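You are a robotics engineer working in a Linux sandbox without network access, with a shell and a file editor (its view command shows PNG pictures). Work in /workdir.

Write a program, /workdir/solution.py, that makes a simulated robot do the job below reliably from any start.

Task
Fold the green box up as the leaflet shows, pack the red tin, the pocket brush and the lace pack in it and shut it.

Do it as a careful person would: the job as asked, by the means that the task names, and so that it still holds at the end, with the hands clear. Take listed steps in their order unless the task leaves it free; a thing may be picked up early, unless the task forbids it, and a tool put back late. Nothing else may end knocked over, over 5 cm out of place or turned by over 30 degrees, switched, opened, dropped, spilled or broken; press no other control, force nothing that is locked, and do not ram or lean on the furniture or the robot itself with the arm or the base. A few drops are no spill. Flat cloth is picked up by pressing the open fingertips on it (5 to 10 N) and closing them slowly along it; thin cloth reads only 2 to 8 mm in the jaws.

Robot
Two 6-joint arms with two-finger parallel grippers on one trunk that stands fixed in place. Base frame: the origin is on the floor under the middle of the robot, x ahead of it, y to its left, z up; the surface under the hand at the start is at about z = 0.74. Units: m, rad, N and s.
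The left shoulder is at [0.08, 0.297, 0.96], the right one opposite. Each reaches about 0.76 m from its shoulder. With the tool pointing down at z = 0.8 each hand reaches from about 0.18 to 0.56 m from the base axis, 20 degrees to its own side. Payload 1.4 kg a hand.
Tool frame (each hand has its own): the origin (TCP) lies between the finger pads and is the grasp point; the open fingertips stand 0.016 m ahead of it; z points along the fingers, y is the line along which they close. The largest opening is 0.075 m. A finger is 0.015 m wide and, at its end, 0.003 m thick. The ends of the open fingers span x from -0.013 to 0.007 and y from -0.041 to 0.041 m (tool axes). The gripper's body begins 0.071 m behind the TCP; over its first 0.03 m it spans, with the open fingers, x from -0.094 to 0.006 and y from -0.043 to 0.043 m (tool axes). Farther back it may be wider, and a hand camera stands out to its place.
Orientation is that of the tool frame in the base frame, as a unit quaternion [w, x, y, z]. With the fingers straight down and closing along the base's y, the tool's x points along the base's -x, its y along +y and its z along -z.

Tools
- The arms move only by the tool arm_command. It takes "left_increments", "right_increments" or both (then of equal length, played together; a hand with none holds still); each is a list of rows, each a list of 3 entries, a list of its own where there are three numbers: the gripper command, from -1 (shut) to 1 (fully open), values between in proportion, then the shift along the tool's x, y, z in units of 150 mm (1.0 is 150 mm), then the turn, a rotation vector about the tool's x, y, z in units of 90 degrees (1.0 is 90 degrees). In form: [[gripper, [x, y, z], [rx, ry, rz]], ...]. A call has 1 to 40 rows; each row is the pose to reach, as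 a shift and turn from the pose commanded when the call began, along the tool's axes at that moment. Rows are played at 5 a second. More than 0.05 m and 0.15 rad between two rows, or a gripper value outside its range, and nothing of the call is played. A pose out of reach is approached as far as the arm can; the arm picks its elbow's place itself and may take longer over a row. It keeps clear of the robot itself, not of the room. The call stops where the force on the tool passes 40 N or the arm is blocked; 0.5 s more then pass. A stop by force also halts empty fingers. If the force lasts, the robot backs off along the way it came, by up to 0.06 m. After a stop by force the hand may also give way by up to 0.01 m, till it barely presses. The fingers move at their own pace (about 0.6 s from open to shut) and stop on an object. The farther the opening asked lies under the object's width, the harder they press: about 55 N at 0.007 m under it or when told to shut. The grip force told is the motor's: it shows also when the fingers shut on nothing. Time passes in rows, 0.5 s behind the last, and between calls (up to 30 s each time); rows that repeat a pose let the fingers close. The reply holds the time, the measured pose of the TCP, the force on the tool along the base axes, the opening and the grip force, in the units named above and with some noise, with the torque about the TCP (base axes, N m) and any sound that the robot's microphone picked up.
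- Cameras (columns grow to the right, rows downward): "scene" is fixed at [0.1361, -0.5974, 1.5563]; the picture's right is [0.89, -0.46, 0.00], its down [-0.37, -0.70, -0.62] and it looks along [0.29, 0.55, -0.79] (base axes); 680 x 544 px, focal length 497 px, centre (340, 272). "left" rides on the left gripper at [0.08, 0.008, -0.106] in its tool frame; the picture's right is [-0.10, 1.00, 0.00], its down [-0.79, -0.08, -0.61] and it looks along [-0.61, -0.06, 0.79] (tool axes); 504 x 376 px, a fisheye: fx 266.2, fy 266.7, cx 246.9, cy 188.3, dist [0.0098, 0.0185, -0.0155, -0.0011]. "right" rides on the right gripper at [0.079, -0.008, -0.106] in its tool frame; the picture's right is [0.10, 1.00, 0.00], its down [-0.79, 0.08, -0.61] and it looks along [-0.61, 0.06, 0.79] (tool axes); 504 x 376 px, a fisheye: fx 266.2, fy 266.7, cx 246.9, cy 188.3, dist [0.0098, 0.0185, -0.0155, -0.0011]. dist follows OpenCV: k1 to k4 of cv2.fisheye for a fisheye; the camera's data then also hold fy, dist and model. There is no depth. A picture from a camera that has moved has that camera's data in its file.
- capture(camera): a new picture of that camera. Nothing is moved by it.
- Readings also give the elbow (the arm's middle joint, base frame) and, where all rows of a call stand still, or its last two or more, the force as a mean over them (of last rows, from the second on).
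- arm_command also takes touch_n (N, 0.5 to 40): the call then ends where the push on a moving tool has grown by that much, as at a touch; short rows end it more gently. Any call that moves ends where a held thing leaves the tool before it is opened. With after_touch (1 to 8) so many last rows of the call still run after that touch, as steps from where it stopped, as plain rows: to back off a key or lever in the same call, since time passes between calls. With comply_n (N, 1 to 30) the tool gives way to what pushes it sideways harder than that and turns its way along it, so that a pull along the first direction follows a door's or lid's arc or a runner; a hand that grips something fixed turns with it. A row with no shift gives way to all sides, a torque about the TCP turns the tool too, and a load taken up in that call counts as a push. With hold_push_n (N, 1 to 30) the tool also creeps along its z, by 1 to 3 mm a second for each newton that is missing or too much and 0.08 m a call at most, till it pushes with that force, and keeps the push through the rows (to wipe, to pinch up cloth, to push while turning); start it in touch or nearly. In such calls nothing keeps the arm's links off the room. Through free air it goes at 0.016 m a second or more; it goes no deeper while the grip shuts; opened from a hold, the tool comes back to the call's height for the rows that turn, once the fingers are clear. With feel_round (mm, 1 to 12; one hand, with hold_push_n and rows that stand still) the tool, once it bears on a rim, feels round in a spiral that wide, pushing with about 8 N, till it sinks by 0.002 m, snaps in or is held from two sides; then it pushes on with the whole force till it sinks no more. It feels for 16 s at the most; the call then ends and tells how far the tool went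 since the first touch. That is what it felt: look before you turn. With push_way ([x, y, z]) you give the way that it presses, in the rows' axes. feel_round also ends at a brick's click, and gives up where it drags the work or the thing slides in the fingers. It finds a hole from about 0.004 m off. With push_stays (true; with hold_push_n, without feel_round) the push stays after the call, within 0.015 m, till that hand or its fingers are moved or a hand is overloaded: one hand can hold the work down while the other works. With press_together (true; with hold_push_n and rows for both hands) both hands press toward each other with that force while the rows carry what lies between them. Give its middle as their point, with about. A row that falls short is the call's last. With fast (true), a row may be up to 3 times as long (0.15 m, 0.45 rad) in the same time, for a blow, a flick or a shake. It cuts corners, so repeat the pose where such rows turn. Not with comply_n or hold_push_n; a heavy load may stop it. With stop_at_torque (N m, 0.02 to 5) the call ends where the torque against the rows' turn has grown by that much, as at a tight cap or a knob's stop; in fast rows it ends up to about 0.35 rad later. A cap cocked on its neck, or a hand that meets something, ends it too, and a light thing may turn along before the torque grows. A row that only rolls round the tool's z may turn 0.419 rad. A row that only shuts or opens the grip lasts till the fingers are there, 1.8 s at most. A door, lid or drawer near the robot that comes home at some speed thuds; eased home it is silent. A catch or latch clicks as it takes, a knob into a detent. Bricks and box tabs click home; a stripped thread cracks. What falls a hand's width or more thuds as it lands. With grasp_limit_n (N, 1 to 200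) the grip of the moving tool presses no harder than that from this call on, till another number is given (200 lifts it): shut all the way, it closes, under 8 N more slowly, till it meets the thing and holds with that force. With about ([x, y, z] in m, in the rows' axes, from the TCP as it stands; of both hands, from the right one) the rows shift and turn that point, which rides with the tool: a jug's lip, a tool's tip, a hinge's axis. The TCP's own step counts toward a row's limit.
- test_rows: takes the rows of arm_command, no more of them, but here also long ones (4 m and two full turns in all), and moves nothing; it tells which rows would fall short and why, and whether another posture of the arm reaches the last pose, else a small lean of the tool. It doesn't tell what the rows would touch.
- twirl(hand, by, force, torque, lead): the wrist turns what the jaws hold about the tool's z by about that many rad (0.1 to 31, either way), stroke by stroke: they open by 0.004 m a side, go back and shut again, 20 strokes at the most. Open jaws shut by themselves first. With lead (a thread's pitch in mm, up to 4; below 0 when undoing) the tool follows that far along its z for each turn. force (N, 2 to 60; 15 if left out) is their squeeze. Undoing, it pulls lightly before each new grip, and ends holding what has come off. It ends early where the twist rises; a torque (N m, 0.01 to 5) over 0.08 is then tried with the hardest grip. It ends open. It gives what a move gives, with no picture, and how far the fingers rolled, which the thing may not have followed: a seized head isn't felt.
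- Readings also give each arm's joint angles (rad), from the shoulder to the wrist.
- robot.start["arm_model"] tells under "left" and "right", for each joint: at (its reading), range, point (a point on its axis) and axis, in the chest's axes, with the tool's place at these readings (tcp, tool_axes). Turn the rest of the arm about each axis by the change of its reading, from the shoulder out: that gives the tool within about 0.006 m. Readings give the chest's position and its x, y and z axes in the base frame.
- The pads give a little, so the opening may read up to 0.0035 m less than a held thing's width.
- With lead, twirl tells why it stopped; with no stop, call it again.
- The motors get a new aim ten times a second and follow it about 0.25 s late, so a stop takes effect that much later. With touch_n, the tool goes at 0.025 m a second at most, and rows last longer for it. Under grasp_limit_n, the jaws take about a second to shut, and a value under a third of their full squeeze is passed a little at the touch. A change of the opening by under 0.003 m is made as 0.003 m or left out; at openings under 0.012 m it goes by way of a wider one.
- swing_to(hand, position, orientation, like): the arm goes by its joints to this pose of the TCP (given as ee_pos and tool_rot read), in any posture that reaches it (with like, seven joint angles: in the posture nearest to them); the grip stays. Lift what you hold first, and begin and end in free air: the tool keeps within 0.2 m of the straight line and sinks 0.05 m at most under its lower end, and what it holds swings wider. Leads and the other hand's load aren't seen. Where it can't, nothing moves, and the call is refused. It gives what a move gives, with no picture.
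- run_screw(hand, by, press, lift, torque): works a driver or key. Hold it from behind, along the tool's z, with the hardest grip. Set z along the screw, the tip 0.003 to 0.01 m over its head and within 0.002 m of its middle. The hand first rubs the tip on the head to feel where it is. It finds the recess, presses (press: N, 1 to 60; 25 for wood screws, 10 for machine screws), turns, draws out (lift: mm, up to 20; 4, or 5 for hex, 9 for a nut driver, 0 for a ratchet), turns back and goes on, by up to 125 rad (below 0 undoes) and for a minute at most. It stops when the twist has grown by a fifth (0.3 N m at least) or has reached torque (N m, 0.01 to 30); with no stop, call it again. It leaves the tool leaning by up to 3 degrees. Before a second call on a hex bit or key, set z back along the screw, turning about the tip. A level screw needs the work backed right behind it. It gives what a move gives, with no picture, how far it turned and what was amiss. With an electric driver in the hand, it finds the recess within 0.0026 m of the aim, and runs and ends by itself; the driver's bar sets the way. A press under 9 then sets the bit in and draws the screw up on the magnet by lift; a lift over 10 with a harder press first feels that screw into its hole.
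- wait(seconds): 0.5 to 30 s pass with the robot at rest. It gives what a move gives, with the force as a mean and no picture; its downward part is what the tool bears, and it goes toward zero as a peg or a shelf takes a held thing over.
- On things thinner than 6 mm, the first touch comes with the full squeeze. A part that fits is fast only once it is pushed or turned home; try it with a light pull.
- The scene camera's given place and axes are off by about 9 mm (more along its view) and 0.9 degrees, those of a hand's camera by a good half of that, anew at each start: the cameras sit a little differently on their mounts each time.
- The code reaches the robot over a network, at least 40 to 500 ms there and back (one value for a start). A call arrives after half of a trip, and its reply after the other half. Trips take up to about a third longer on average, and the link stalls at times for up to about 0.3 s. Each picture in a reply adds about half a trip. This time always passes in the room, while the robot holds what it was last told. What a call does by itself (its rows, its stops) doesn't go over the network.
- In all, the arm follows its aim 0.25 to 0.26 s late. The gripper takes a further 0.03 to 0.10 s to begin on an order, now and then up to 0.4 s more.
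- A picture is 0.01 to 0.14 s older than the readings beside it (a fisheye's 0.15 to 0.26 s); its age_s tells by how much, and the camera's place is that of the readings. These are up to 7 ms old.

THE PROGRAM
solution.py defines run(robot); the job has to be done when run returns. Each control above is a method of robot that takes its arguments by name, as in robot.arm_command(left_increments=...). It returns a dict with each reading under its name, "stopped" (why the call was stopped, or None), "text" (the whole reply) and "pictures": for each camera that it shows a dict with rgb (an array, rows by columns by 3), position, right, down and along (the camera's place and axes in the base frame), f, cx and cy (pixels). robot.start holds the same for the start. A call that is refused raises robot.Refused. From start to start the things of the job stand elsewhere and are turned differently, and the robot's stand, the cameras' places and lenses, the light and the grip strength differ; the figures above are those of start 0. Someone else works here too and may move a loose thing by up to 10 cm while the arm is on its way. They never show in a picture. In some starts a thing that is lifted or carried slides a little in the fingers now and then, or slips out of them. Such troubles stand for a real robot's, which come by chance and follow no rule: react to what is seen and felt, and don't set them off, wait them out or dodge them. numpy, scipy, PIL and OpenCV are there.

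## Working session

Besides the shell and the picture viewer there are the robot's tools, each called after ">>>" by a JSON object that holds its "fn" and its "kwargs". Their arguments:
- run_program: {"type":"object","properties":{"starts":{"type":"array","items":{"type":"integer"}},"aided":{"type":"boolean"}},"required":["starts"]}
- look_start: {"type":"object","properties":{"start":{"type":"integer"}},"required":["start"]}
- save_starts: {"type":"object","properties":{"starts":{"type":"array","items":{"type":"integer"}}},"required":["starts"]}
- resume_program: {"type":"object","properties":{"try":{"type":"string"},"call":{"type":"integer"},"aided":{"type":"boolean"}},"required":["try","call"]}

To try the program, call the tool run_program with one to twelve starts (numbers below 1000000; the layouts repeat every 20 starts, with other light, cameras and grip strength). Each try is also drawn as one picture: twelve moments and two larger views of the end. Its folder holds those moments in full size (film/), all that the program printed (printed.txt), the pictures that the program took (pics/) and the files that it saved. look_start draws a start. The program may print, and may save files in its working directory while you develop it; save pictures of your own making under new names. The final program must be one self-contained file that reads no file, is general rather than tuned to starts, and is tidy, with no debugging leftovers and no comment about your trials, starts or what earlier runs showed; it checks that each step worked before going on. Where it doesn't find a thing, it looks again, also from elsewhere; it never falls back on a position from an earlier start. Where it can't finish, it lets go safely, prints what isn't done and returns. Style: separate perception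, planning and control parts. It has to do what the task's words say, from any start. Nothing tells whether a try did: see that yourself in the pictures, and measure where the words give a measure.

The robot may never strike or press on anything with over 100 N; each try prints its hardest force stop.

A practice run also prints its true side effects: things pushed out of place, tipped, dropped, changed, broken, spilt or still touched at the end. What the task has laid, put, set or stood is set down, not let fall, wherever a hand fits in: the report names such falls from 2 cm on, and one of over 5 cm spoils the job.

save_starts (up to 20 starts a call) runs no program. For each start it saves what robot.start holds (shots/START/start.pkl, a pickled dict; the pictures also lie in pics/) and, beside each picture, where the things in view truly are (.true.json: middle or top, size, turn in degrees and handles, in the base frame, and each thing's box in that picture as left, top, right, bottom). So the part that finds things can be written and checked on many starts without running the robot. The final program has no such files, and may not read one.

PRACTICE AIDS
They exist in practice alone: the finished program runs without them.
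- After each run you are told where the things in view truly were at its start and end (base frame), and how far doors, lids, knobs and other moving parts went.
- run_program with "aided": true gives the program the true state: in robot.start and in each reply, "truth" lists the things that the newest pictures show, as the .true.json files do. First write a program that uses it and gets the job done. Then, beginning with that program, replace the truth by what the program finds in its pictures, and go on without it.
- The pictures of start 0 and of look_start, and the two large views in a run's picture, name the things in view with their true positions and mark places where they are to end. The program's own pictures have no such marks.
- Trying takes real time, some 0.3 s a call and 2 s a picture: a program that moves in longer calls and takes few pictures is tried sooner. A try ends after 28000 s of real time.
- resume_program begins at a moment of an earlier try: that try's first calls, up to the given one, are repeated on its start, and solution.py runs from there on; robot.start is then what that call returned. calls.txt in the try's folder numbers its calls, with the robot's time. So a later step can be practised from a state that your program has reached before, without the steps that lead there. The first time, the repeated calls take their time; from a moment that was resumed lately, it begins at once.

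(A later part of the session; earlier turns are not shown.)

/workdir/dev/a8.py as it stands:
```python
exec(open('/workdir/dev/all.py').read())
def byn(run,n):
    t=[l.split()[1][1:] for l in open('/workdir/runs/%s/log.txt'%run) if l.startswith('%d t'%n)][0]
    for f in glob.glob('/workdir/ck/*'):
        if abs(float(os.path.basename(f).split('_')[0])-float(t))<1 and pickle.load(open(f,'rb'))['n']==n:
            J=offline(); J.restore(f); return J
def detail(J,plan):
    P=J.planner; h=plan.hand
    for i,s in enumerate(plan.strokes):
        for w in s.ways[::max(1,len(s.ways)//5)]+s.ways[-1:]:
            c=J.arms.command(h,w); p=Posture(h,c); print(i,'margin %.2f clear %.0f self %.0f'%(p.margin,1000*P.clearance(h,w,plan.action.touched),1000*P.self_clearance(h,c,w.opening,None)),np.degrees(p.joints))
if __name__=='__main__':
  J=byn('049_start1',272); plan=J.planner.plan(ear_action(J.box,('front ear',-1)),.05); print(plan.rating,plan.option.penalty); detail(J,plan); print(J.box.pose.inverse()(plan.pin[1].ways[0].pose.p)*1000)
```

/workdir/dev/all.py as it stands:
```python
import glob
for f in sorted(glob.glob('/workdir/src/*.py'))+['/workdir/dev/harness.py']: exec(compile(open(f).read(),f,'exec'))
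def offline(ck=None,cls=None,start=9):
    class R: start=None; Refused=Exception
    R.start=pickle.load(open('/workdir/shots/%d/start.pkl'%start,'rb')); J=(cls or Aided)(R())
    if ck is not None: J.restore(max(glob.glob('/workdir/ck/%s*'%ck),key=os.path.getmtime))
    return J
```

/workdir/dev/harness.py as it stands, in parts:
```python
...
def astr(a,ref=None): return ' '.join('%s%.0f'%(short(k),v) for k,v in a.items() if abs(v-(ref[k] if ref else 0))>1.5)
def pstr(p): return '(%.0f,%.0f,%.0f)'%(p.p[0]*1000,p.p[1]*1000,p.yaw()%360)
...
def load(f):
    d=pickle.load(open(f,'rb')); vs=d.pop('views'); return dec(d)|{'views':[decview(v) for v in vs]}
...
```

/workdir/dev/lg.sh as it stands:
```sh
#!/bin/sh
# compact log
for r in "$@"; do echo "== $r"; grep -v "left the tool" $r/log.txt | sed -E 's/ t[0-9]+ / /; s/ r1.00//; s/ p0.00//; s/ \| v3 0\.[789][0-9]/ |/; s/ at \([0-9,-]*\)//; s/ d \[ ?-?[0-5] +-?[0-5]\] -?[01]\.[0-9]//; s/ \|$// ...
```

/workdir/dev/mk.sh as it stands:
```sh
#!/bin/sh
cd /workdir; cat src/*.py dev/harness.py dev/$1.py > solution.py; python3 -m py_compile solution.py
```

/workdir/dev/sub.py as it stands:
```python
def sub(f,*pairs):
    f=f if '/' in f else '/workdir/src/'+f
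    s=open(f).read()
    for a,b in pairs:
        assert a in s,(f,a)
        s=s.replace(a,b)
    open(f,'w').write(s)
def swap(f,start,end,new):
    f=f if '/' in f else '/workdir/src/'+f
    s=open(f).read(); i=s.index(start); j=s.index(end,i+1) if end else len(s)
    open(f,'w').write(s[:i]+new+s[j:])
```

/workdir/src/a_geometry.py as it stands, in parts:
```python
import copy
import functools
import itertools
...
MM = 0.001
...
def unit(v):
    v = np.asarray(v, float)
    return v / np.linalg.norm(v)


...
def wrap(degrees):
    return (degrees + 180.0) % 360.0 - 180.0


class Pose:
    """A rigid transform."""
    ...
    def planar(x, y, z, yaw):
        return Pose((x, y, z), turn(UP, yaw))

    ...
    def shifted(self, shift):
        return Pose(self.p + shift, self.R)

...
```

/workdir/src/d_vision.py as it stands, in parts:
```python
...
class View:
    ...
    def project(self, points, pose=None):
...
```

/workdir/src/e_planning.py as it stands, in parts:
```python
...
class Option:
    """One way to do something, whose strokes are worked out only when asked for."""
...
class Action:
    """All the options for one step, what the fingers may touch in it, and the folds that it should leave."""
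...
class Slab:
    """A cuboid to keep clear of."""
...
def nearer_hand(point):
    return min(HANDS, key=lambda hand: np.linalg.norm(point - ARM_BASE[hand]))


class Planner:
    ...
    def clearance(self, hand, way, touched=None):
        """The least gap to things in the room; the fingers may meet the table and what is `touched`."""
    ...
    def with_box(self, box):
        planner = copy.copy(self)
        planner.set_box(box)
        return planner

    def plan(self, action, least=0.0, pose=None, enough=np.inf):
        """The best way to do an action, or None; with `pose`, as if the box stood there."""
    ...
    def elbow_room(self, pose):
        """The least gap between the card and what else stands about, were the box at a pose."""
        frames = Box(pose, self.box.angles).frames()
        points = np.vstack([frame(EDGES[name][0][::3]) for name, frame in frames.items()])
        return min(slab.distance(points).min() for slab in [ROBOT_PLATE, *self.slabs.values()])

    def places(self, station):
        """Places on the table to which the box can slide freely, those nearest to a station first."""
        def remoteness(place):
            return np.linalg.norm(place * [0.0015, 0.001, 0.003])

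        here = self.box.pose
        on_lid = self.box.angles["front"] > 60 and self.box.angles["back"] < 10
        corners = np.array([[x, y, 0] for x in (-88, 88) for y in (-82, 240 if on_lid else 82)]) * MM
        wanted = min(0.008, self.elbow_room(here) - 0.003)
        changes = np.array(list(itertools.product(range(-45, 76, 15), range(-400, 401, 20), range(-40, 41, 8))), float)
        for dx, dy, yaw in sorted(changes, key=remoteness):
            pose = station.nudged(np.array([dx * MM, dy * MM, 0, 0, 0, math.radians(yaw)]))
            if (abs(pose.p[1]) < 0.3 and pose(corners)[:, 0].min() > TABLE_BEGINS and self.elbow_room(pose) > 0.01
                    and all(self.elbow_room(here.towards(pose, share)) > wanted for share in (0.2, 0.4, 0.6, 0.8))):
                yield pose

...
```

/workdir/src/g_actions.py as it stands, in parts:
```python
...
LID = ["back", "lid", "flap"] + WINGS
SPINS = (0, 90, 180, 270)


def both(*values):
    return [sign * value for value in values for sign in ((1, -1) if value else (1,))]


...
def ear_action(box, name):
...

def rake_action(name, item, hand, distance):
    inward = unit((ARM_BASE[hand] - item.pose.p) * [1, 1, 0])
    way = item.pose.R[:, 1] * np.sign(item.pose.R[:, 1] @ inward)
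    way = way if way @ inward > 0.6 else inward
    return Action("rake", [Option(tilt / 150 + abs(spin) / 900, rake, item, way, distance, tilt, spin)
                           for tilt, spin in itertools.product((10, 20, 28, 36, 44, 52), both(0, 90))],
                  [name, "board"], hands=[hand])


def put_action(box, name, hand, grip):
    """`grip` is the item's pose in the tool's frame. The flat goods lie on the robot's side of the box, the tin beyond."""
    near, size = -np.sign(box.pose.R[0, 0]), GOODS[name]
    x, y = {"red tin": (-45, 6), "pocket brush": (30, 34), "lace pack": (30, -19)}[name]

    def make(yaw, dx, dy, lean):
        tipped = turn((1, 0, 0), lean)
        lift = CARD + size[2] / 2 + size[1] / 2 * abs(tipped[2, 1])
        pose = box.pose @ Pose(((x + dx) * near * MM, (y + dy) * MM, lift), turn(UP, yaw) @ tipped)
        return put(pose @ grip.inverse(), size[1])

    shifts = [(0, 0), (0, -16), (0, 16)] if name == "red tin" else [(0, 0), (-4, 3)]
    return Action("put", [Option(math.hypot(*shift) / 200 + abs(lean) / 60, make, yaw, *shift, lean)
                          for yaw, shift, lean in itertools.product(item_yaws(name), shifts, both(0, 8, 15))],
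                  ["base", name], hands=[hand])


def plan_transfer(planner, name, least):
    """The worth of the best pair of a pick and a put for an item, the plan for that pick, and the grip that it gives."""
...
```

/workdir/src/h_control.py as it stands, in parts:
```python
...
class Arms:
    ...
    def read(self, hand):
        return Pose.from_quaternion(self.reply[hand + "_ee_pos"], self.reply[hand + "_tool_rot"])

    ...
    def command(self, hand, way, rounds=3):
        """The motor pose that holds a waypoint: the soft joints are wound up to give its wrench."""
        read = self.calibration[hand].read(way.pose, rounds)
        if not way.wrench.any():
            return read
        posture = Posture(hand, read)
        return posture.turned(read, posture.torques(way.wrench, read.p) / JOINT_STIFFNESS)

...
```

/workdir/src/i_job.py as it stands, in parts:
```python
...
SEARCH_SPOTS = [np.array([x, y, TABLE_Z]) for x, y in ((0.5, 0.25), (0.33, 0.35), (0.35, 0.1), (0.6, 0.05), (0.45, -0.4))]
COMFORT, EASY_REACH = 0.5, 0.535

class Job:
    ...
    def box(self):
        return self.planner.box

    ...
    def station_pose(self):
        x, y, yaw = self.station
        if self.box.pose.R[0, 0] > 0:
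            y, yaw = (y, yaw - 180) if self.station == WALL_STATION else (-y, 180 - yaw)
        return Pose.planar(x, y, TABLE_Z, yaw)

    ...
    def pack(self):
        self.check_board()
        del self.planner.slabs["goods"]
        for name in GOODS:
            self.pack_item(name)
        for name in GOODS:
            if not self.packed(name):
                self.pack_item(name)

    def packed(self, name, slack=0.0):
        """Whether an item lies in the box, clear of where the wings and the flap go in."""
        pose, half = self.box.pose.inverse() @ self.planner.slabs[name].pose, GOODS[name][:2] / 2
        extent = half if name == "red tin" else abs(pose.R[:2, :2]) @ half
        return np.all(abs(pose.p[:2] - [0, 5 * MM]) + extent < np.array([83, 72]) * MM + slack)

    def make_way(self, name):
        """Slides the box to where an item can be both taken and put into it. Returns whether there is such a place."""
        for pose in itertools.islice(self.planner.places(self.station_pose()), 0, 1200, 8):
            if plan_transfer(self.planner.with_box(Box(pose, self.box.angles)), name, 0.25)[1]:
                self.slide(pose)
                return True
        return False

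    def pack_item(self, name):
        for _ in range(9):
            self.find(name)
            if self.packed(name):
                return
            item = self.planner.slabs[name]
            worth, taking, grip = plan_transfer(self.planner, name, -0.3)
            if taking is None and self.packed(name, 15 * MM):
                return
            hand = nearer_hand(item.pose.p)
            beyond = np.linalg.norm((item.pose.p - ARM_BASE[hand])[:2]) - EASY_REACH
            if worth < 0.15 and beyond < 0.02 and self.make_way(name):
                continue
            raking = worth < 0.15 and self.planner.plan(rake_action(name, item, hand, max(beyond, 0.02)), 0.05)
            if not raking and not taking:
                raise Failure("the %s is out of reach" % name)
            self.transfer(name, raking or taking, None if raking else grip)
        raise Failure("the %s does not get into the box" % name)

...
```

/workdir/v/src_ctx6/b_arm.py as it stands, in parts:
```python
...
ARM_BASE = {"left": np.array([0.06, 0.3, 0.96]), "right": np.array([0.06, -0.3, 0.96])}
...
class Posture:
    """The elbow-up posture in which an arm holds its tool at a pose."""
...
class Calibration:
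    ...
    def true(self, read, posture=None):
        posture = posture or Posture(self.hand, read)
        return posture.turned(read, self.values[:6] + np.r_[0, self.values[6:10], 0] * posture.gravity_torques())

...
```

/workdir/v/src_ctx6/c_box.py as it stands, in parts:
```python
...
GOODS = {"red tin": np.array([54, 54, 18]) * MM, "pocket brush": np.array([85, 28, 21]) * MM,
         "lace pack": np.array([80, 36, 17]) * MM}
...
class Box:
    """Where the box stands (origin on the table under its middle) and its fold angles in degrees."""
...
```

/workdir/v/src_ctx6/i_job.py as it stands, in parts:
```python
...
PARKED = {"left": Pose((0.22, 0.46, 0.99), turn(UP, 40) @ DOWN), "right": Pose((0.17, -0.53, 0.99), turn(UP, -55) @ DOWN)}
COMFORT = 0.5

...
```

```bash
cd /workdir; sh dev/lg.sh runs/065_start31 runs/065_start37; ls runs/065_start31/pics | grep scene | tail -3; ls runs/065_start37/pics | grep scene | tail -3; cat dev/dry.py; cat dev/lay.py
```

```text
== runs/065_start31
survey 13 box (453,-181,183) off [11.7 15.9 -0.3  0.   0.   2.1] board (512,96,78) leaflet (666,-288,0);50 DONE survey ;72 o3 pry r r0.86 p0.24#46 ~3: s+18 be+3;91 o5 swing r p0.23#3 ~3: s+64 fe+-2 be+0;107 o7 drag r p0.17#0 ~4: s+62 | d [-12   1] -0.3;128 o9 pry r#0: s-22 | d [6 0] 1.2;145 o11 swing r r0.91#15 ~3: s-82 be--1;172 o13 press r#9 ~3: s-97 fe--40 be--39 | d [-7 -1] 0.3;188 o15 drag r p0.05#60: s-92;210 o17 swing l r0.93 p0.23#24: s+82 | v4 0.94;236 o19 press r#0: s+94 fe+-41 be+-36 be--42;237 DONE raise_sides s+95 fe+-36 be+-36 s-91 fe--40 be--40;261 o22 ear r#9 pin: s+92 be+89;277 o24 drag r p0.01#0 ~5: s+89 fe+-38;301 o27 ear r r0.73#15 pin: be-90;317 o29 drag r p0.01#105 ~3: ;336 o32 ear r p0.07#6 pin ~MOVED: ;360 o35 ear r p0.07#6 pin: fe+90;FAILED neither hand can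 reach to ear;
== runs/065_start37
survey 13 box (409,-192,151) off [ 5.3 -8.6 -0.   0.   0.  -1.8] board (596,136,102) leaflet (725,-227,8);48 DONE survey ;77 o3 pry r#0 ~3: s+24 | v5 0.90;97 o5 swing r p0.13#24: s+82 fe+-1 be+-0;113 o7 drag r p0.11#2 ~3: ;129 o9 drag r p0.05#0: ;153 o11 pry r#0: s-24 | v4 0.86;170 o13 swing r r0.93#15: s-83 fe--1 be--1;197 o15 press r#9: s-92 fe--25 be--25;232 o17 press r#0: s+95 fe+-35 be+-18 TRUE be+-34 | v5 0.94;233 DONE raise_sides s+94 fe+-34 be+-34 s-91 fe--25 be--25;256 o20 ear r#9 pin: s+92 be+89 | d [-6  0] 2.2;272 o22 drag r p0.01#105: ;296 o25 ear r r0.70#15 pin: be-90;320 o28 ear r#0 pin ~4: fe+91;336 o30 drag r p0.07#92: ;360 o33 ear r r0.71#0 pin ~3 ~3: fe-90;361 DONE turn_ears s+91 fe+90 be+88 s-89 fe-89 be-89;382 o35 pry r r0.84 p0.45#2 ~3: in11;403 o37 pry r r0.85 p0.45#2: in16;419 o39 drag r r0.93#105:  | v3 0.68;  ! 480 heard: click, click;497 o42 roll l#0 pin: fr90 ri93 in90 TRUE ri80 in99 | v5 0.82 d [-2 -7] -0.9;518 o44 seat r#0: ri97 | v5 0.83;519 DONE roll_front fr90 ri94 in85 s+91 fe+90 be+88 s-90 fe-90 be-89;536 o46 drag r#0 ~3: ;557 o48 pry r#45 ~3: fl27 TRUE fl24;577 o50 swing r#15: fl75;606 o52 pry r r0.93 p0.05#6: w+24 | v5 0.77;626 o54 swing r#0: w+76;643 o56 fold r#0: w+95;667 o58 pry r#45: w-22 | v4 0.76;686 o60 swing r#0: w-75 | v3 0.69;703 o62 fold r#18: w-97 TRUE w-94 | v3 0.63;704 DONE crease_lid fr90 ri94 in85 fl72 s+91 fe+90 be+87 w+94 s-90 fe-90 be-88 w-94;729 o65 lift r p0.10#18 pin: ba18 li-2;763 o68 raise r p0.10#18 pin ~3: ba39 li0 fl73 w+98 | v4 0.69;764 DONE raise_back fr90 ri94 in85 ba40 fl73 s+91 fe+90 be+88 w+94 s-90 fe-90 be-89 w-94;775 o69 goods red tin [-268.9 -287.5   17. ] 0;FAILED the red tin is out of reach;
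398_scene.png
404_scene.json
404_scene.png
803_scene.png
824_scene.json
824_scene.png
"""dry run of the planning on saved starts: every action succeeds"""
exec(open('/workdir/dev/all.py').read())
import json
log=lambda *a:None
class Dry(Job):
    def __init__(s,start):
        class R: Refused=Exception
        R.start=pickle.load(open('/workdir/shots/%d/start.pkl'%start,'rb')); super().__init__(R()); s.out=[]; s.T={}; s.rows=0
        for f in glob.glob('/workdir/shots/%d/pics/*.true.json'%start):
            d=json.load(open(f)); s.T|={t['name']:t for t in d.get('things',d.get('truth'))}
        t=s.T['green box']; s.planner.set_box(Box(Pose.planar(*t['centre'][:2],.74,t['yaw'])))
        s.items={n:Slab(Pose.planar(*s.T[n]['centre'],s.T[n]['yaw']),GOODS[n]) for n in GOODS}
        b=s.items['pocket brush'].pose; s.board=Pose.planar(*(b.p[:2]+(s.items['red tin'].pose.p-b.p)[:2]*.12),.748,b.yaw())
        s.planner.slabs['goods']=Slab(s.board.shifted(UP*.011),(.095,.25,.022)); s.planner.slabs['board']=Slab(s.board.shifted(-UP*.004),BOARD+[0,.025,0])
        x,y,w=LEAF[start]; s.planner.slabs['leaflet']=Slab(Pose.planar(x,y,.74,w)@Pose(R=turn((0,1,0),30))@Pose((.045,0,.1275)),(.1,.43,.395))
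        A=s.arms
        def move(ways,*a,**k):
            for h,w in ways.items(): A.way[h]=w[-1]; s.rows+=len(w)
        A.holding=lambda h:True; A.move=move; A.travel=lambda h,w:move({h:w}); A.pose=lambda h:A.way[h].pose; A.wait=lambda t:None; s.cameras.look=lambda n:None
        A.play=lambda h,S:move({h:[S[-1].ways[-1]]}) if S else None
    def go(s,h,way,margin=.015):
        path=s.planner.transit(h,way,margin); c=min(s.planner.clearance(h,w) for w in path[1:-1] or path); P=s.planner
        sc=min(P.self_clearance(h,s.arms.command(h,w,1),w.opening,P.balls(other(h),s.arms.way[other(h)])) for w in path)
        if c<.002 or sc<0: s.out.append('<%s%.0f/%.0f>'%(h[0],c*1000,sc*1000))
        s.arms.travel(h,path)
    def drift(s,h): return Pose()
    def item_drift(s,h,n): return Pose()
    def check_board(s): pass
    def perform(s,plan):
        n=plan.action.name; s.out.append('%s%s%d'%(n[:3],'' if plan.hand=='right' else 'L',min(9,plan.worth*10))+('!' if plan.option.pins and not plan.pin else '')); return super().perform(plan)
    def slide(s,goal): super().slide(goal); s.out.append(pstr(s.box.pose))
    def find(s,name):
        if name in s.planner.slabs and s.packed(name): return
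        if s.out[-1]=='rake' and len(s.out)>1:
            it=s.items[name]; d=(it.pose.p-ARM_BASE['left'])*[1,1,0]; s.items[name]=Slab(it.pose.shifted(-d+unit(d)*.535),GOODS[name])
        for n in GOODS:
            if n==name or n not in s.planner.slabs: s.planner.slabs[n]=s.items[n]
    def transfer(s,name,t,g):
        w=plan_transfer(s.planner,name,-.3)[0]; super().transfer(name,t,g); s.out.append('rake' if g is None else '%s%s%d'%(name[:3],t.hand[0],w*10))
class FF:
    sound=True; doubt={}
def track(views,g,*a):
    FF.box=g[0]; J.arms.clicks=2; return FF
LEAF={0: (0.694, -0.09, 4), 1: (0.697, -0.276, -4), 2: (0.598, -0.168, -12), 3: (0.713, -0.08, -12), 4: (0.73, -0.156, 4), 5: (0.62, -0.308, 12), 6: (0.579, -0.138, -4), 7: (0.623, -0.192, -4), 8: (0.709, -0.198, 4), 9: (0.62, -0.138, 8), 10: (0.583, -0.203, -12), 11: (0.674, -0.294, 0), 12: (0.725, -0.227, 8), 13: (0.685, -0.222, -4), 14: (0.575, -0.084, -4), 15: (0.614, -0.21, 4), 16: (0.665, -0.22, 12), 17: (0.721, -0.22, 12), 18: (0.613, -0.33, -4), 19: (0.607, -0.174, -8)}
for k in map(int,sys.argv[1:]):
    J=Dry(k); t=time.time()
    try:
        J.out.append('cal%d'%sum(len(J.circle(h)) for h in HANDS))
        for st in STEPS[1:]: getattr(J,st)(); J.out.append('|')
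    except Failure as e: J.out.append('FAIL %s'%e)
    print(k,' '.join(J.out),'%.0fs rows %d'%(time.time()-t,J.rows),flush=True)
exec(open('/workdir/dev/all.py').read())
import json
ims=[]
for n in range(20):
    st=pickle.load(open(f'/workdir/shots/{n}/start.pkl','rb'))
    T={}
    for c in('left','right','scene'):
        T|={t['name']:t for t in json.load(open(f'/workdir/shots/{n}/pics/000_{c}.true.json')) if isinstance(t,dict)}
    v=View(st['pictures']['scene'],'scene')
    k=280; X,Y=np.meshgrid(1.0-np.arange(280)/k,0.55-np.arange(360)/k,indexing='ij')
    uv=v.project(np.stack([X,Y,0*X+.74],-1)); im=sample(v.rgb,uv)[...,::-1].copy(); im[~v.shows(uv)]=0
    px=lambda p:(int((0.55-p[1])*k),int((1-p[0])*k))
    b=T.get('green box')
    if b:
        box=Box(Pose.planar(*b['centre'][:2],.74,b['yaw']))
        for nm,f in box.frames().items(): cv2.polylines(im,[np.array([px(f([*q,0])) for q in PANELS[nm].outline])],True,(0,255,255),1)
    g=T.get('goods board')
    if g:
        P=Pose.planar(*g['centre'],g['yaw']); cv2.polylines(im,[np.array([px(P([a*g['size'][0]/2,c*g['size'][1]/2,0])) for a,c in((1,1),(1,-1),(-1,-1),(-1,1))])],True,(0,0,255),1)
    for h in HANDS: cv2.circle(im,px(ARM_BASE[h]),int(.53*k),(255,0,0),1)
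    cv2.putText(im,str(n),(4,20),0,.7,(0,255,255),2); ims.append(im)
cv2.imwrite('/workdir/v/lay.png',np.vstack([np.hstack(ims[i:i+5]) for i in range(0,20,5)]))
```

View /workdir/runs/065_start31/pics/404_scene.png

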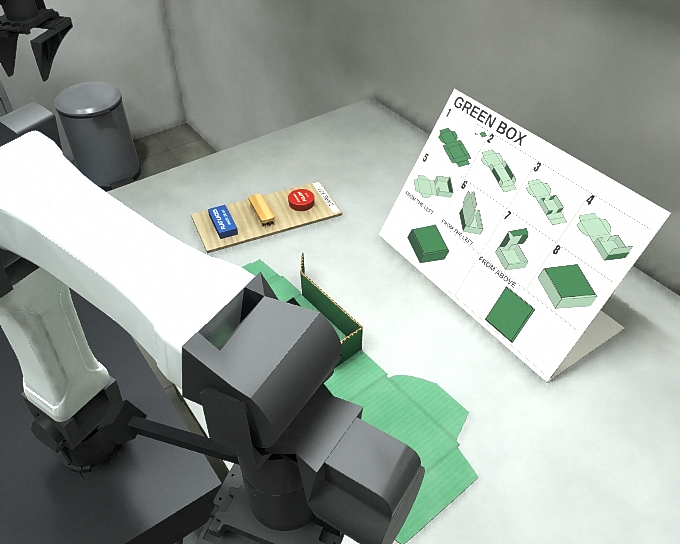

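View /workdir/runs/065_start37/pics/824_scene.png

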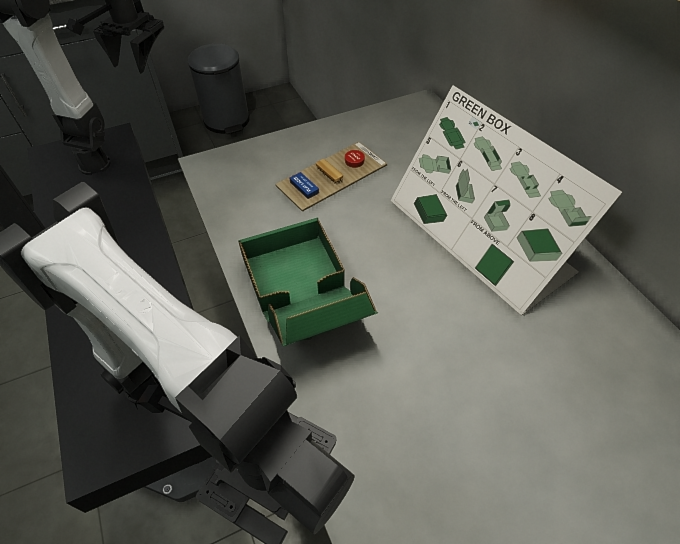

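```bash
cd /workdir; cat > dev/b1.py <<'E'
__name__='x'
exec(open('/workdir/dev/a8.py').read())
log=lambda *a:None
J=byn('065_start31',360); P=J.planner; print(pstr(J.box.pose),astr(J.box.angles))
name=('front ear',-1); act=ear_action(J.box,name)
for o in act.options: o.pins=None
res=[]
st=J.station_pose(); here=J.box.pose
corners=np.array([[x,y,0] for x in(-88,88) for y in(-82,82)])*MM
t=time.time()
for x in range(333,440,15):
  for y in range(-420,-100,30):
    for yaw in range(170,260,10):
      pose=Pose.planar(x*MM,y*MM,.74,yaw)
      if pose(corners)[:,0].min()<.235 or P.elbow_room(pose)<0.003: continue
      pl=P.plan(act,.05,pose,enough=.85)
      if pl: res.append((round(pl.worth,2),round(pl.rating,2),x,y,yaw,pl.hand,round(P.elbow_room(pose)*1000),round(pose(corners)[:,0].min()*1000)))
print(time.time()-t)
for r in sorted(res)[::-1][:25]: print(r)
E
python3 dev/b1.py
```

```text
(382,-216,185) s+87 fe+90 be+90 s-91 fe--40 be-91
5.955180883407593
(1.0, 1.0, 438, -420, 210, 'right', 20, 321)
(1.0, 1.0, 423, -390, 210, 'right', 13, 306)
(1.0, 1.0, 423, -420, 210, 'right', 29, 306)
(1.0, 1.0, 408, -390, 210, 'right', 24, 291)
(1.0, 1.0, 408, -420, 210, 'right', 40, 291)
(1.0, 1.0, 393, -390, 210, 'right', 35, 276)
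(1.0, 1.0, 393, -420, 210, 'right', 49, 276)
(1.0, 1.0, 378, -330, 220, 'right', 8, 258)
(1.0, 1.0, 378, -360, 220, 'right', 8, 258)
(1.0, 1.0, 378, -390, 220, 'right', 8, 258)
(1.0, 1.0, 378, -390, 210, 'right', 47, 261)
(1.0, 1.0, 378, -420, 210, 'right', 54, 261)
(1.0, 1.0, 363, -360, 220, 'right', 19, 243)
(1.0, 1.0, 363, -390, 220, 'right', 19, 243)
(1.0, 1.0, 363, -390, 210, 'right', 39, 246)
(1.0, 1.0, 363, -420, 210, 'right', 39, 246)
(0.98, 0.98, 363, -330, 220, 'right', 19, 243)
(0.86, 0.86, 363, -360, 230, 'right', 5, 244)
(0.83, 0.83, 348, -420, 200, 'right', 49, 237)
(0.82, 0.82, 363, -420, 200, 'right', 64, 252)
(0.81, 0.81, 378, -420, 200, 'right', 79, 267)
(0.8, 1.0, 408, -420, 220, 'right', 4, 288)
(0.8, 1.0, 393, -420, 220, 'right', 16, 273)
(0.8, 1.0, 378, -420, 220, 'right', 25, 258)
(0.8, 1.0, 363, -420, 220, 'right', 19, 243)
```

```bash
cd /workdir; cat > dev/b2.py <<'E'
__name__='x'
exec(open('/workdir/dev/a8.py').read())
log=lambda *a:None
J=byn('065_start37',775); P=J.planner; print(pstr(J.box.pose),{k:pstr(v.pose) for k,v in P.slabs.items()})
name='red tin'; item=P.slabs[name]; hand='left'
beyond=np.linalg.norm((item.pose.p-ARM_BASE[hand])[:2])-EASY_REACH; print(beyond)
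act=rake_action(name,item,hand,beyond)
for o in act.options:
    m=[];c=[];s=[]
    for st in o.strokes:
        for w in st.ways:
            cm=J.arms.command(hand,w); m.append(Posture(hand,cm).margin); c.append(P.clearance(hand,w,act.touched)*1000)
    print(o.arguments[-2:],np.round(np.array(m)*100),np.round(c))
E
python3 dev/b2.py; python3 - <<'E'
import json,glob,numpy as np
for n in range(20):
    T={}
    for f in glob.glob(f'/workdir/shots/{n}/pics/*.true.json'):
        d=json.load(open(f)); T|={t['name']:t for t in d.get('things',d.get('truth'))}
    print(n,[(k[:3],np.round(np.array(T[k]['centre'][:2])*1000).astype(int).tolist(),round(1000*np.hypot(T[k]['centre'][0]-.06,abs(T[k]['centre'][1])-.3))) for k in('red tin','pocket brush','lace pack')], round(T['pocket brush']['yaw']))
E
```

```text
(392,-104,176) {'board': '(604,152,102)', 'leaflet': '(827,-213,8)', 'red tin': '(682,162,0)', 'pocket brush': '(600,144,104)', 'lace pack': '(522,128,100)'}
0.10212479154401155
(10, 0) [-157. -156. -154.  -45.  -46.  -48.] [95. 94. 80.  5.  9. 30.]
(10, 90) [-109. -109. -107.    2.    0.   -1.] [81. 73. 71. -3.  5. 29.]
(10, -90) [-109. -109. -107.    2.    0.   -1.] [105.  85.  71.   0.   6.  29.]
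(20, 0) [-110. -112. -110.   -1.   -3.   -2.] [102.  77.  63.   4.   9.  29.]
(20, 90) [-64. -67. -65.  44.  43.  44.] [84. 70. 60. -4.  6. 27.]
(20, -90) [-64. -67. -65.  44.  43.  44.] [97. 76. 62. -0.  6. 28.]
(28, 0) [-73. -77. -76.  34.  32.  35.] [84. 60. 46.  3. 10. 28.]
(28, 90) [-30. -35. -34.  57.  57.  57.] [77. 62. 51. -5.  7. 26.]
(28, -90) [-30. -35. -34.  57.  57.  57.] [89. 66. 52.  0.  7. 26.]
(36, 0) [-37. -43. -42.  67.  66.  72.] [65. 42. 28.  3. 11. 27.]
(36, 90) [ 2. -5. -5. 56. 56. 57.] [69. 53. 40. -4.  8. 25.]
(36, -90) [ 2. -5. -5. 56. 56. 56.] [79. 55. 41.  1.  9. 25.]
(44, 0) [ -4. -12. -11.  98.  98. 106.] [44. 22.  8.  3. 12. 26.]
(44, 90) [29. 19. 19. 56. 56. 56.] [58. 40. 26. -3.  6. 23.]
(44, -90) [29. 19. 19. 56. 56. 56.] [66. 43. 30. -1.  8. 23.]
(52, 0) [ 26.  15.  15. 118. 122. 130.] [ 22.   2. -12.   4.  12.  24.]
(52, 90) [50. 37. 36. 55. 55. 55.] [46. 27. 13. -4.  6. 22.]
(52, -90) [50. 37. 36. 55. 55. 55.] [51. 31. 17. -4.  9. 22.]
0 [('red', [521, 194], 473), ('poc', [478, 267], 419), ('lac', [437, 335], 379)] 31
1 [('red', [513, 211], 462), ('poc', [588, 170], 544), ('lac', [658, 132], 621)] -119
2 [('red', [558, 245], 501), ('poc', [480, 210], 430), ('lac', [407, 178], 368)] 114
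3 [('red', [589, 328], 530), ('poc', [504, 319], 444), ('lac', [424, 311], 364)] 96
4 [('red', [405, 172], 368), ('poc', [484, 203], 435), ('lac', [559, 232], 504)] -69
5 [('red', [592, 113], 564), ('poc', [540, 180], 495), ('lac', [490, 243], 434)] 38
6 [('red', [239, 274], 181), ('poc', [323, 265], 265), ('lac', [403, 256], 346)] -96
7 [('red', [513, 316], 453), ('poc', [570, 253], 512), ('lac', [623, 193], 573)] -138
8 [('red', [542, 251], 484), ('poc', [624, 228], 569), ('lac', [701, 206], 648)] -106
9 [('red', [486, 283], 426), ('poc', [478, 199], 430), ('lac', [471, 119], 449)] 175
10 [('red', [405, 219], 354), ('poc', [344, 159], 317), ('lac', [287, 103], 301)] 135
11 [('red', [593, 67], 582), ('poc', [510, 84], 499), ('lac', [432, 100], 422)] 79
12 [('red', [423, 208], 374), ('poc', [497, 167], 457), ('lac', [568, 129], 536)] -118
13 [('red', [454, 150], 422), ('poc', [539, 151], 502), ('lac', [619, 152], 578)] -89
14 [('red', [261, 217], 217), ('poc', [337, 178], 303), ('lac', [408, 142], 382)] -117
15 [('red', [497, 258], 439), ('poc', [415, 235], 361), ('lac', [338, 213], 291)] 106
16 [('red', [366, 227], 315), ('poc', [450, 213], 400), ('lac', [529, 200], 480)] -99
17 [('red', [671, 175], 624), ('poc', [588, 155], 548), ('lac', [510, 137], 479)] 103
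18 [('red', [457, 129], 432), ('poc', [372, 117], 362), ('lac', [293, 106], 303)] 98
19 [('red', [386, 136], 365), ('poc', [301, 133], 293), ('lac', [221, 131], 233)] 92
```

```bash
cd /workdir; python3 - <<'E'
exec(open('dev/sub.py').read())
sub('e_planning.py',("if (abs(pose.p[1]) < 0.3 and pose(corners)","if (-0.42 < pose.p[1] < 0.3 and pose(corners)"))
sub('a_geometry.py',("import copy\n","import contextlib\nimport copy\n"))
swap('g_actions.py','def rake_action','def put_action','''def rake_action(slabs, name, least=0.0):
    """Draws an item into easy reach, or by `least` if it is there already, as far as the other goods leave room."""
    item, hand = slabs[name], nearer_hand(slabs[name].pose.p)
    inward = (ARM_BASE[hand] - item.pose.p) * [1, 1, 0]
    way = item.pose.R[:, 1] * np.sign(item.pose.R[:, 1] @ inward)
    way = way if way @ unit(inward) > 0.6 and name != "red tin" else unit(inward)
    room = [slabs[each].distance(item.pose.p + way * item.half[1]) - 6 * MM for each in GOODS if each != name and each in slabs]
    distance = min([max(np.linalg.norm(inward) - EASY_REACH, least), *room])
    return Action("rake", [Option(tilt / 150 + abs(spin) / 900, rake, item, way, distance, tilt, spin)
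                           for tilt, spin in itertools.product((10, 20, 28, 36, 44, 52), both(0, 90)) if distance > 18 * MM],
                  [name, "board"], hands=[hand])


''')
sub('g_actions.py',('SPINS = (0, 90, 180, 270)\n','SPINS = (0, 90, 180, 270)\nEASY_REACH = 0.535\n'))
sub('i_job.py',('COMFORT, EASY_REACH = 0.5, 0.535','COMFORT = 0.5'),
('''        for name in GOODS:
            self.pack_item(name)
        for name in GOODS:
            if not self.packed(name):
''','''        for name in GOODS:
            with contextlib.suppress(Failure):
                self.pack_item(name)
        for name in GOODS:
            if name not in self.planner.slabs or not self.packed(name):
'''))
swap('i_job.py','            item = self.planner.slabs[name]\n            worth','            if not raking and not taking','''            worth, taking, grip = plan_transfer(self.planner, name, -0.3)
            if taking is None and self.packed(name, 15 * MM):
                return
            raking = worth < 0.15 and self.planner.plan(rake_action(self.planner.slabs, name), 0.05)
            if worth < 0.15 and not raking:
                if self.make_way(name):
                    continue
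                raking = self.planner.plan(rake_action(self.planner.slabs, name, 20 * MM), 0.05)
''')
E
grep -n "def find_item" -A62 src/d_vision.py
cat > dev/b2.py <<'E'
__name__='x'
exec(open('/workdir/dev/a8.py').read())
log=lambda *a:None
J=byn('065_start37',775); P=J.planner
name='red tin'; item=P.slabs[name]
pl=P.plan(rake_action(P.slabs,name),.05); print(pl.worth,pl.option.arguments[1:])
w,d=pl.option.arguments[1:3]
P.slabs[name]=Slab(item.pose.shifted(w*(d-.005)),GOODS[name])
r=plan_transfer(P,name,-.3); print(r[0],r[1] and r[1].option.arguments)
t=time.time()
for pose in itertools.islice(P.places(J.station_pose()),0,1200,8):
    r=plan_transfer(P.with_box(Box(pose,J.box.angles)),name,.25)
    if r[1]: print(pstr(pose),r[0],r[1].option.arguments,time.time()-t); break
E
python3 dev/b2.py
```

```text
418:def find_item(view, name, near, box, board):
419-    """The pose of an item that lies within a quarter metre of a point, or None."""
420-    half = GOODS[name] / 2
421-
422-    def shape(points):
423-        beyond = np.linalg.norm(points, axis=-1) - half[0] if name == "red tin" else (abs(points) - half[:2]).max(-1)
424-        return np.clip(-beyond / (5 * MM), -0.7, 1) * (beyond < 12 * MM)
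425-
426-    ground = grid(near[0] + np.array([-0.256, 0.255]), near[1] + np.array([-0.256, 0.255]), 2 * MM, TABLE_Z + 1.2 * half[2])
427-    ground[..., 2] += BOARD[2] * np.all(abs(board.inverse()(ground)[..., :2]) < BOARD[:2] / 2, -1)
428-    rays = (ground - view.pose.p).reshape(-1, 3)
429-    clear = (cast(box.frames(), view.pose.p, rays)[0] > 1) & (rays[:, 2] < -0.5 * np.linalg.norm(rays, axis=1))
430-    seen = clear.reshape(ground.shape[:2]) & view.shows(view.project(ground))
431-    evidence = np.where(seen, votes([view], ground, lambda view: likeness(view, name)), 0.25)
432-    score, pose = match_shape(ground, evidence, shape, [0] if name == "red tin" else range(0, 180, 4))
433-    return pose.shifted(-UP * 0.2 * half[2]) if score > 0.3 else None
434-
435-
436-def find_leaflet(views):
437-    """The middle of the leaflet's foot (x into the sheet, z up along it), found by its rows of green figures; or None."""
438-    columns = (152, 55, -43, -146)
439-    figures = [(y, z) for y in columns for z in (140, 227)] + [(105, 55), (-93, 46)]
440-    gaps = [(y, z) for y in (103, 5, -93) for z in (165, 255)] + [(y, 50) for y in (175, 25, -30, -160)]
441-    step, across = 6 * MM, np.arange(-110, 111)
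442-    heights = sorted({z for _, z in figures + gaps})
443-    sheet = np.array([[(0, y * step, z * MM) for y in across] for z in heights])
444-    planes = [Pose.planar(x, -0.15, TABLE_Z, yaw) @ Pose(R=turn((0, 1, 0), LEAFLET_LEAN))
445-              for x in np.arange(0.45, 0.85, 0.008) for yaw in range(-36, 37, 4)]
446-    evidence = votes(views, np.array([plane(sheet) for plane in planes]), lambda view: np.where(view.green > 0.04, 1.0, -1.0))
447-
448-    def mean(spots):
449-        return np.mean([np.roll(evidence[:, heights.index(z)], -round(y * MM / step), 1) for y, z in spots], 0)
450-
451-    scores = (mean(figures) - mean(gaps))[:, 35:-35]
452-    plane, shift = np.unravel_index(scores.argmax(), scores.shape)
453-    return planes[plane] @ Pose((0, across[35 + shift] * step, 0)) if scores.max() > 2.0 else None
454-
0.5533333333333333 (array([-1. ,  0.2,  0. ]), np.float64(0.039757571584962216), 52, -90)
0.636111964580828 (0, -34, 0)
(390,-100,178) 0.6361119645808342 (0, -34, 0) 0.7598564624786377
```

```bash
cd /workdir; sh dev/mk.sh x1
```

```text
(no output)
```

>>> {"fn": "resume_program", "kwargs": {"try": "065_start37", "call": 764, "aided": true}}

```text
start 37: the program ran to its end; ended at 2322 s after 253 calls; force stops 0; side effects: none; picture: runs/068_start37/film.png
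truly, at the start (base frame, m): green box middle [0.404, -0.183, 0.741], turned 153.0 degrees; red tin middle [0.671, 0.175, 0.757], turned 103.0 degrees; green box inside top [0.404, -0.185, 0.743], turned 153.0 degrees; pocket brush middle [0.588, 0.155, 0.758], turned 103.0 degrees; lace pack middle [0.51, 0.137, 0.756], turned 103.0 degrees; green box right side middle [0.297, -0.127, 0.741], turned to -0.0 degrees (shut 90.0, open 0.0); green box right front ear middle [0.347, -0.032, 0.741], turned to -0.0 degrees (shut 90.0, open 0.0); green box right back ear middle [0.248, -0.223, 0.741], turned to 0.0 degrees (shut 90.0, open 0.0); green box front wall middle [0.455, -0.085, 0.741], turned to -0.0 degrees (shut 90.0, open 0.0); green box back wall middle [0.353, -0.281, 0.741], turned to -0.0 degrees (shut 90.0, open 0.0); green box wall top middle [0.47, -0.056, 0.741], turned to -0.0 degrees (shut 90.0, open 0.0); green box inner wall middle [0.485, -0.028, 0.741], turned to -0.0 degrees (shut 90.0, open 0.0); green box right lid wing middle [0.206, -0.328, 0.741], turned to 0.0 degrees (shut 90.0, open 0.0); green box left side middle [0.511, -0.239, 0.741], turned to -0.0 degrees (shut 90.0, open 0.0); green box lid middle [0.304, -0.375, 0.741], turned to -0.0 degrees (shut 90.0, open 0.0); green box left front ear middle [0.561, -0.143, 0.741], turned to -0.0 degrees (shut 90.0, open 0.0)
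truly, at the end (base frame, m): green box middle [0.385, -0.097, 0.741], turned -175.0 degrees; green box inside top [0.385, -0.098, 0.743], turned -175.0 degrees; green box right back ear middle [0.331, -0.181, 0.771], turned to 89.5 degrees (shut 90.0, open 0.0)
truly, parts that move: green box right side turns from 90 (shut) to 0 (open) degrees: -0 at the start, -0 to 158.8 on the way, 89.8 at the end; green box right front ear turns from 90 (shut) to 0 (open) degrees: -0 at the start, -65.9 to 152.1 on the way, 89.6 at the end; green box right back ear turns from 90 (shut) to 0 (open) degrees: 0 at the start, -66.2 to 149.2 on the way, 89.5 at the end; green box front wall turns from 90 (shut) to 0 (open) degrees: -0 at the start, -1.8 to 90.5 on the way, 89.5 at the end; green box back wall turns from 90 (shut) to 0 (open) degrees: -0 at the start, -1.4 to 90.4 on the way, 87.8 at the end; green box wall top turns from 90 (shut) to 0 (open) degrees: -0 at the start, -4.1 to 98.2 on the way, 94 at the end; green box inner wall turns from 90 (shut) to 0 (open) degrees: -0 at the start, -0 to 107.4 on the way, 85.3 at the end; green box right lid wing turns from 90 (shut) to 0 (open) degrees: 0 at the start, 0 to 158.3 on the way, 93.9 at the end
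END fr90 ri94 in85 ba88 li92 fl88 s+90 fe+90 be+90 w+94 s-90 fe-90 be-90 w-94
```

```bash
cd /workdir; sh dev/lg.sh runs/068*
```

```text
== runs/068_start37
775 o69 goods red tin [-268.9 -287.5   17. ] 0;  transfer rake left 0.55 (np.float64(0.04121431924631488), 52, -90);  item drift 2;785 o71 goods red tin [-238.4 -293.2   17. ] 0;  transfer pick left 0.65 (0, -34, 0);  item drift 8;803 o74 goods red tin [-49.9  -7.4   9. ] 0;808 o75 goods pocket brush [-184.8 -266.3   18.5] 0;  transfer pick left 0.61 (180, -34, 8);  item drift 12;826 o78 goods pocket brush [13.5 29.8 10.5] 0;831 o79 goods lace pack [-110.5 -240.6   16.5] 0;  transfer pick left 0.61 (180, -34, 8);  item drift None;838 o81 goods lace pack [-110.4 -242.6   16.5] 0;  transfer pick left 0.61 (180, -34, 8);  item drift None;845 o83 goods lace pack [-110.5 -240.6   16.5] 0;  transfer pick left 0.61 (180, -34, 8);  item drift None;852 o85 goods lace pack [-110.5 -240.6   16.5] 0;  transfer pick left 0.61 (180, -34, 8);  item drift None;859 o87 goods lace pack [-110.5 -240.6   16.5] 0;  transfer pick left 0.61 (180, -34, 8);  item drift None;866 o89 goods lace pack [-110.5 -240.6   16.5] 0;  transfer pick left 0.61 (180, -34, 8);  item drift None;873 o91 goods lace pack [-110.5 -240.6   16.5] 0;  transfer pick left 0.61 (180, -34, 8);  item drift None;880 o93 goods lace pack [-110.5 -240.6   16.5] 0;  transfer pick left 0.61 (180, -34, 8);  item drift None;887 o95 goods lace pack [-110.5 -240.6   16.5] 0;  transfer pick left 0.61 (180, -34, 8);  item drift None;894 o97 goods lace pack [-110.5 -240.6   16.5] 0;  transfer pick left 0.61 (180, -34, 8);  item drift None;901 o99 goods lace pack [-110.4 -242.6   16.5] 0;  transfer pick left 0.61 (180, -34, 8);  item drift None;908 o101 goods lace pack [-110.4 -242.6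   16.5] 0;  transfer pick left 0.61 (180, -34, 8);  item drift None;915 o103 goods lace pack [-110.5 -240.6   16.5] 0;  transfer pick left 0.61 (180, -34, 8);  item drift 12;933 o106 goods lace pack [ 14.1 -20.7   8.5] 0;934 DONE pack fr90 ri94 in85 ba39 fl73 s+91 fe+90 be+88 w+94 s-90 fe-90 be-89 w-94;950 o108 drag r#0: ;1014 o111 shut r p0.31#49 pin ~3: ba86 li93 fl44 be+90 w+90 w-90 TRUE fl88 | v5 0.85;1015 DONE shut fr90 ri94 in85 ba88 li92 fl88 s+90 fe+90 be+90 w+94 s-90 fe-90 be-90 w-94;
```

```bash
cd /workdir; cat > dev/b3.py <<'E'
exec(open('/workdir/dev/all.py').read())
ims=[]
for f,name in (('goo069','red tin'),('gap070','red tin'),('goo071','red tin'),('gap072','red tin'),('goo075','pocket brush'),('gap076','pocket brush'),('goo079','lace pack'),('gap080','lace pack')):
    d=load('/workdir/runs/068_start37/%s.pkl'%f); v=d['views'][0]; s=d['slabs'][name]; t=d['truth'][name]
    ray=s.pose.p-v.pose.p
    print(f,(s.pose.p-t['centre'])*1000,'yaw %.0f'%wrap(s.pose.yaw()-t['yaw']),'cam',v.pose.p*1000,'elev %.0f'%np.degrees(np.arcsin(-unit(ray)[2])))
    if f in('gap076','gap080'):
        im=np.ascontiguousarray(v.rgb[...,::-1]).copy()
        for z in(-1,1):
            uv=v.project(s.pose(np.array([[a,b,z] for a,b in((1,1),(1,-1),(-1,-1),(-1,1))])*s.half)); cv2.polylines(im,[uv.astype(np.int32)],True,(0,0,255))
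        ims.append(im)
cv2.imwrite('/tmp/o.png',np.hstack(ims))
E
python3 dev/b3.py
```

```text
goo069 [ 11. -13.   0.] yaw -103 cam [438.6 208.9 965.9] elev 40
gap070 [ 11. -11.   0.] yaw -103 cam [617.2  94.1 856.5] elev 46
goo071 [ 12. -10.   0.] yaw -104 cam [452.8 225.6 900.6] elev 35
gap072 [  4. -10.   0.] yaw -104 cam [514.  181.4 850. ] elev 35
goo075 [ 8.5 -7.8  0.5] yaw -7 cam [410.7 198.5 951.6] elev 45
gap076 [10.5  2.2  0.5] yaw 1 cam [584.8 283.2 854.5] elev 37
goo079 [10.5 -9.8  0.5] yaw -3 cam [389.7 190.8 997. ] elev 59
gap080 [10.5  4.2  0.5] yaw -3 cam [497.3 262.7 848.6] elev 37
```

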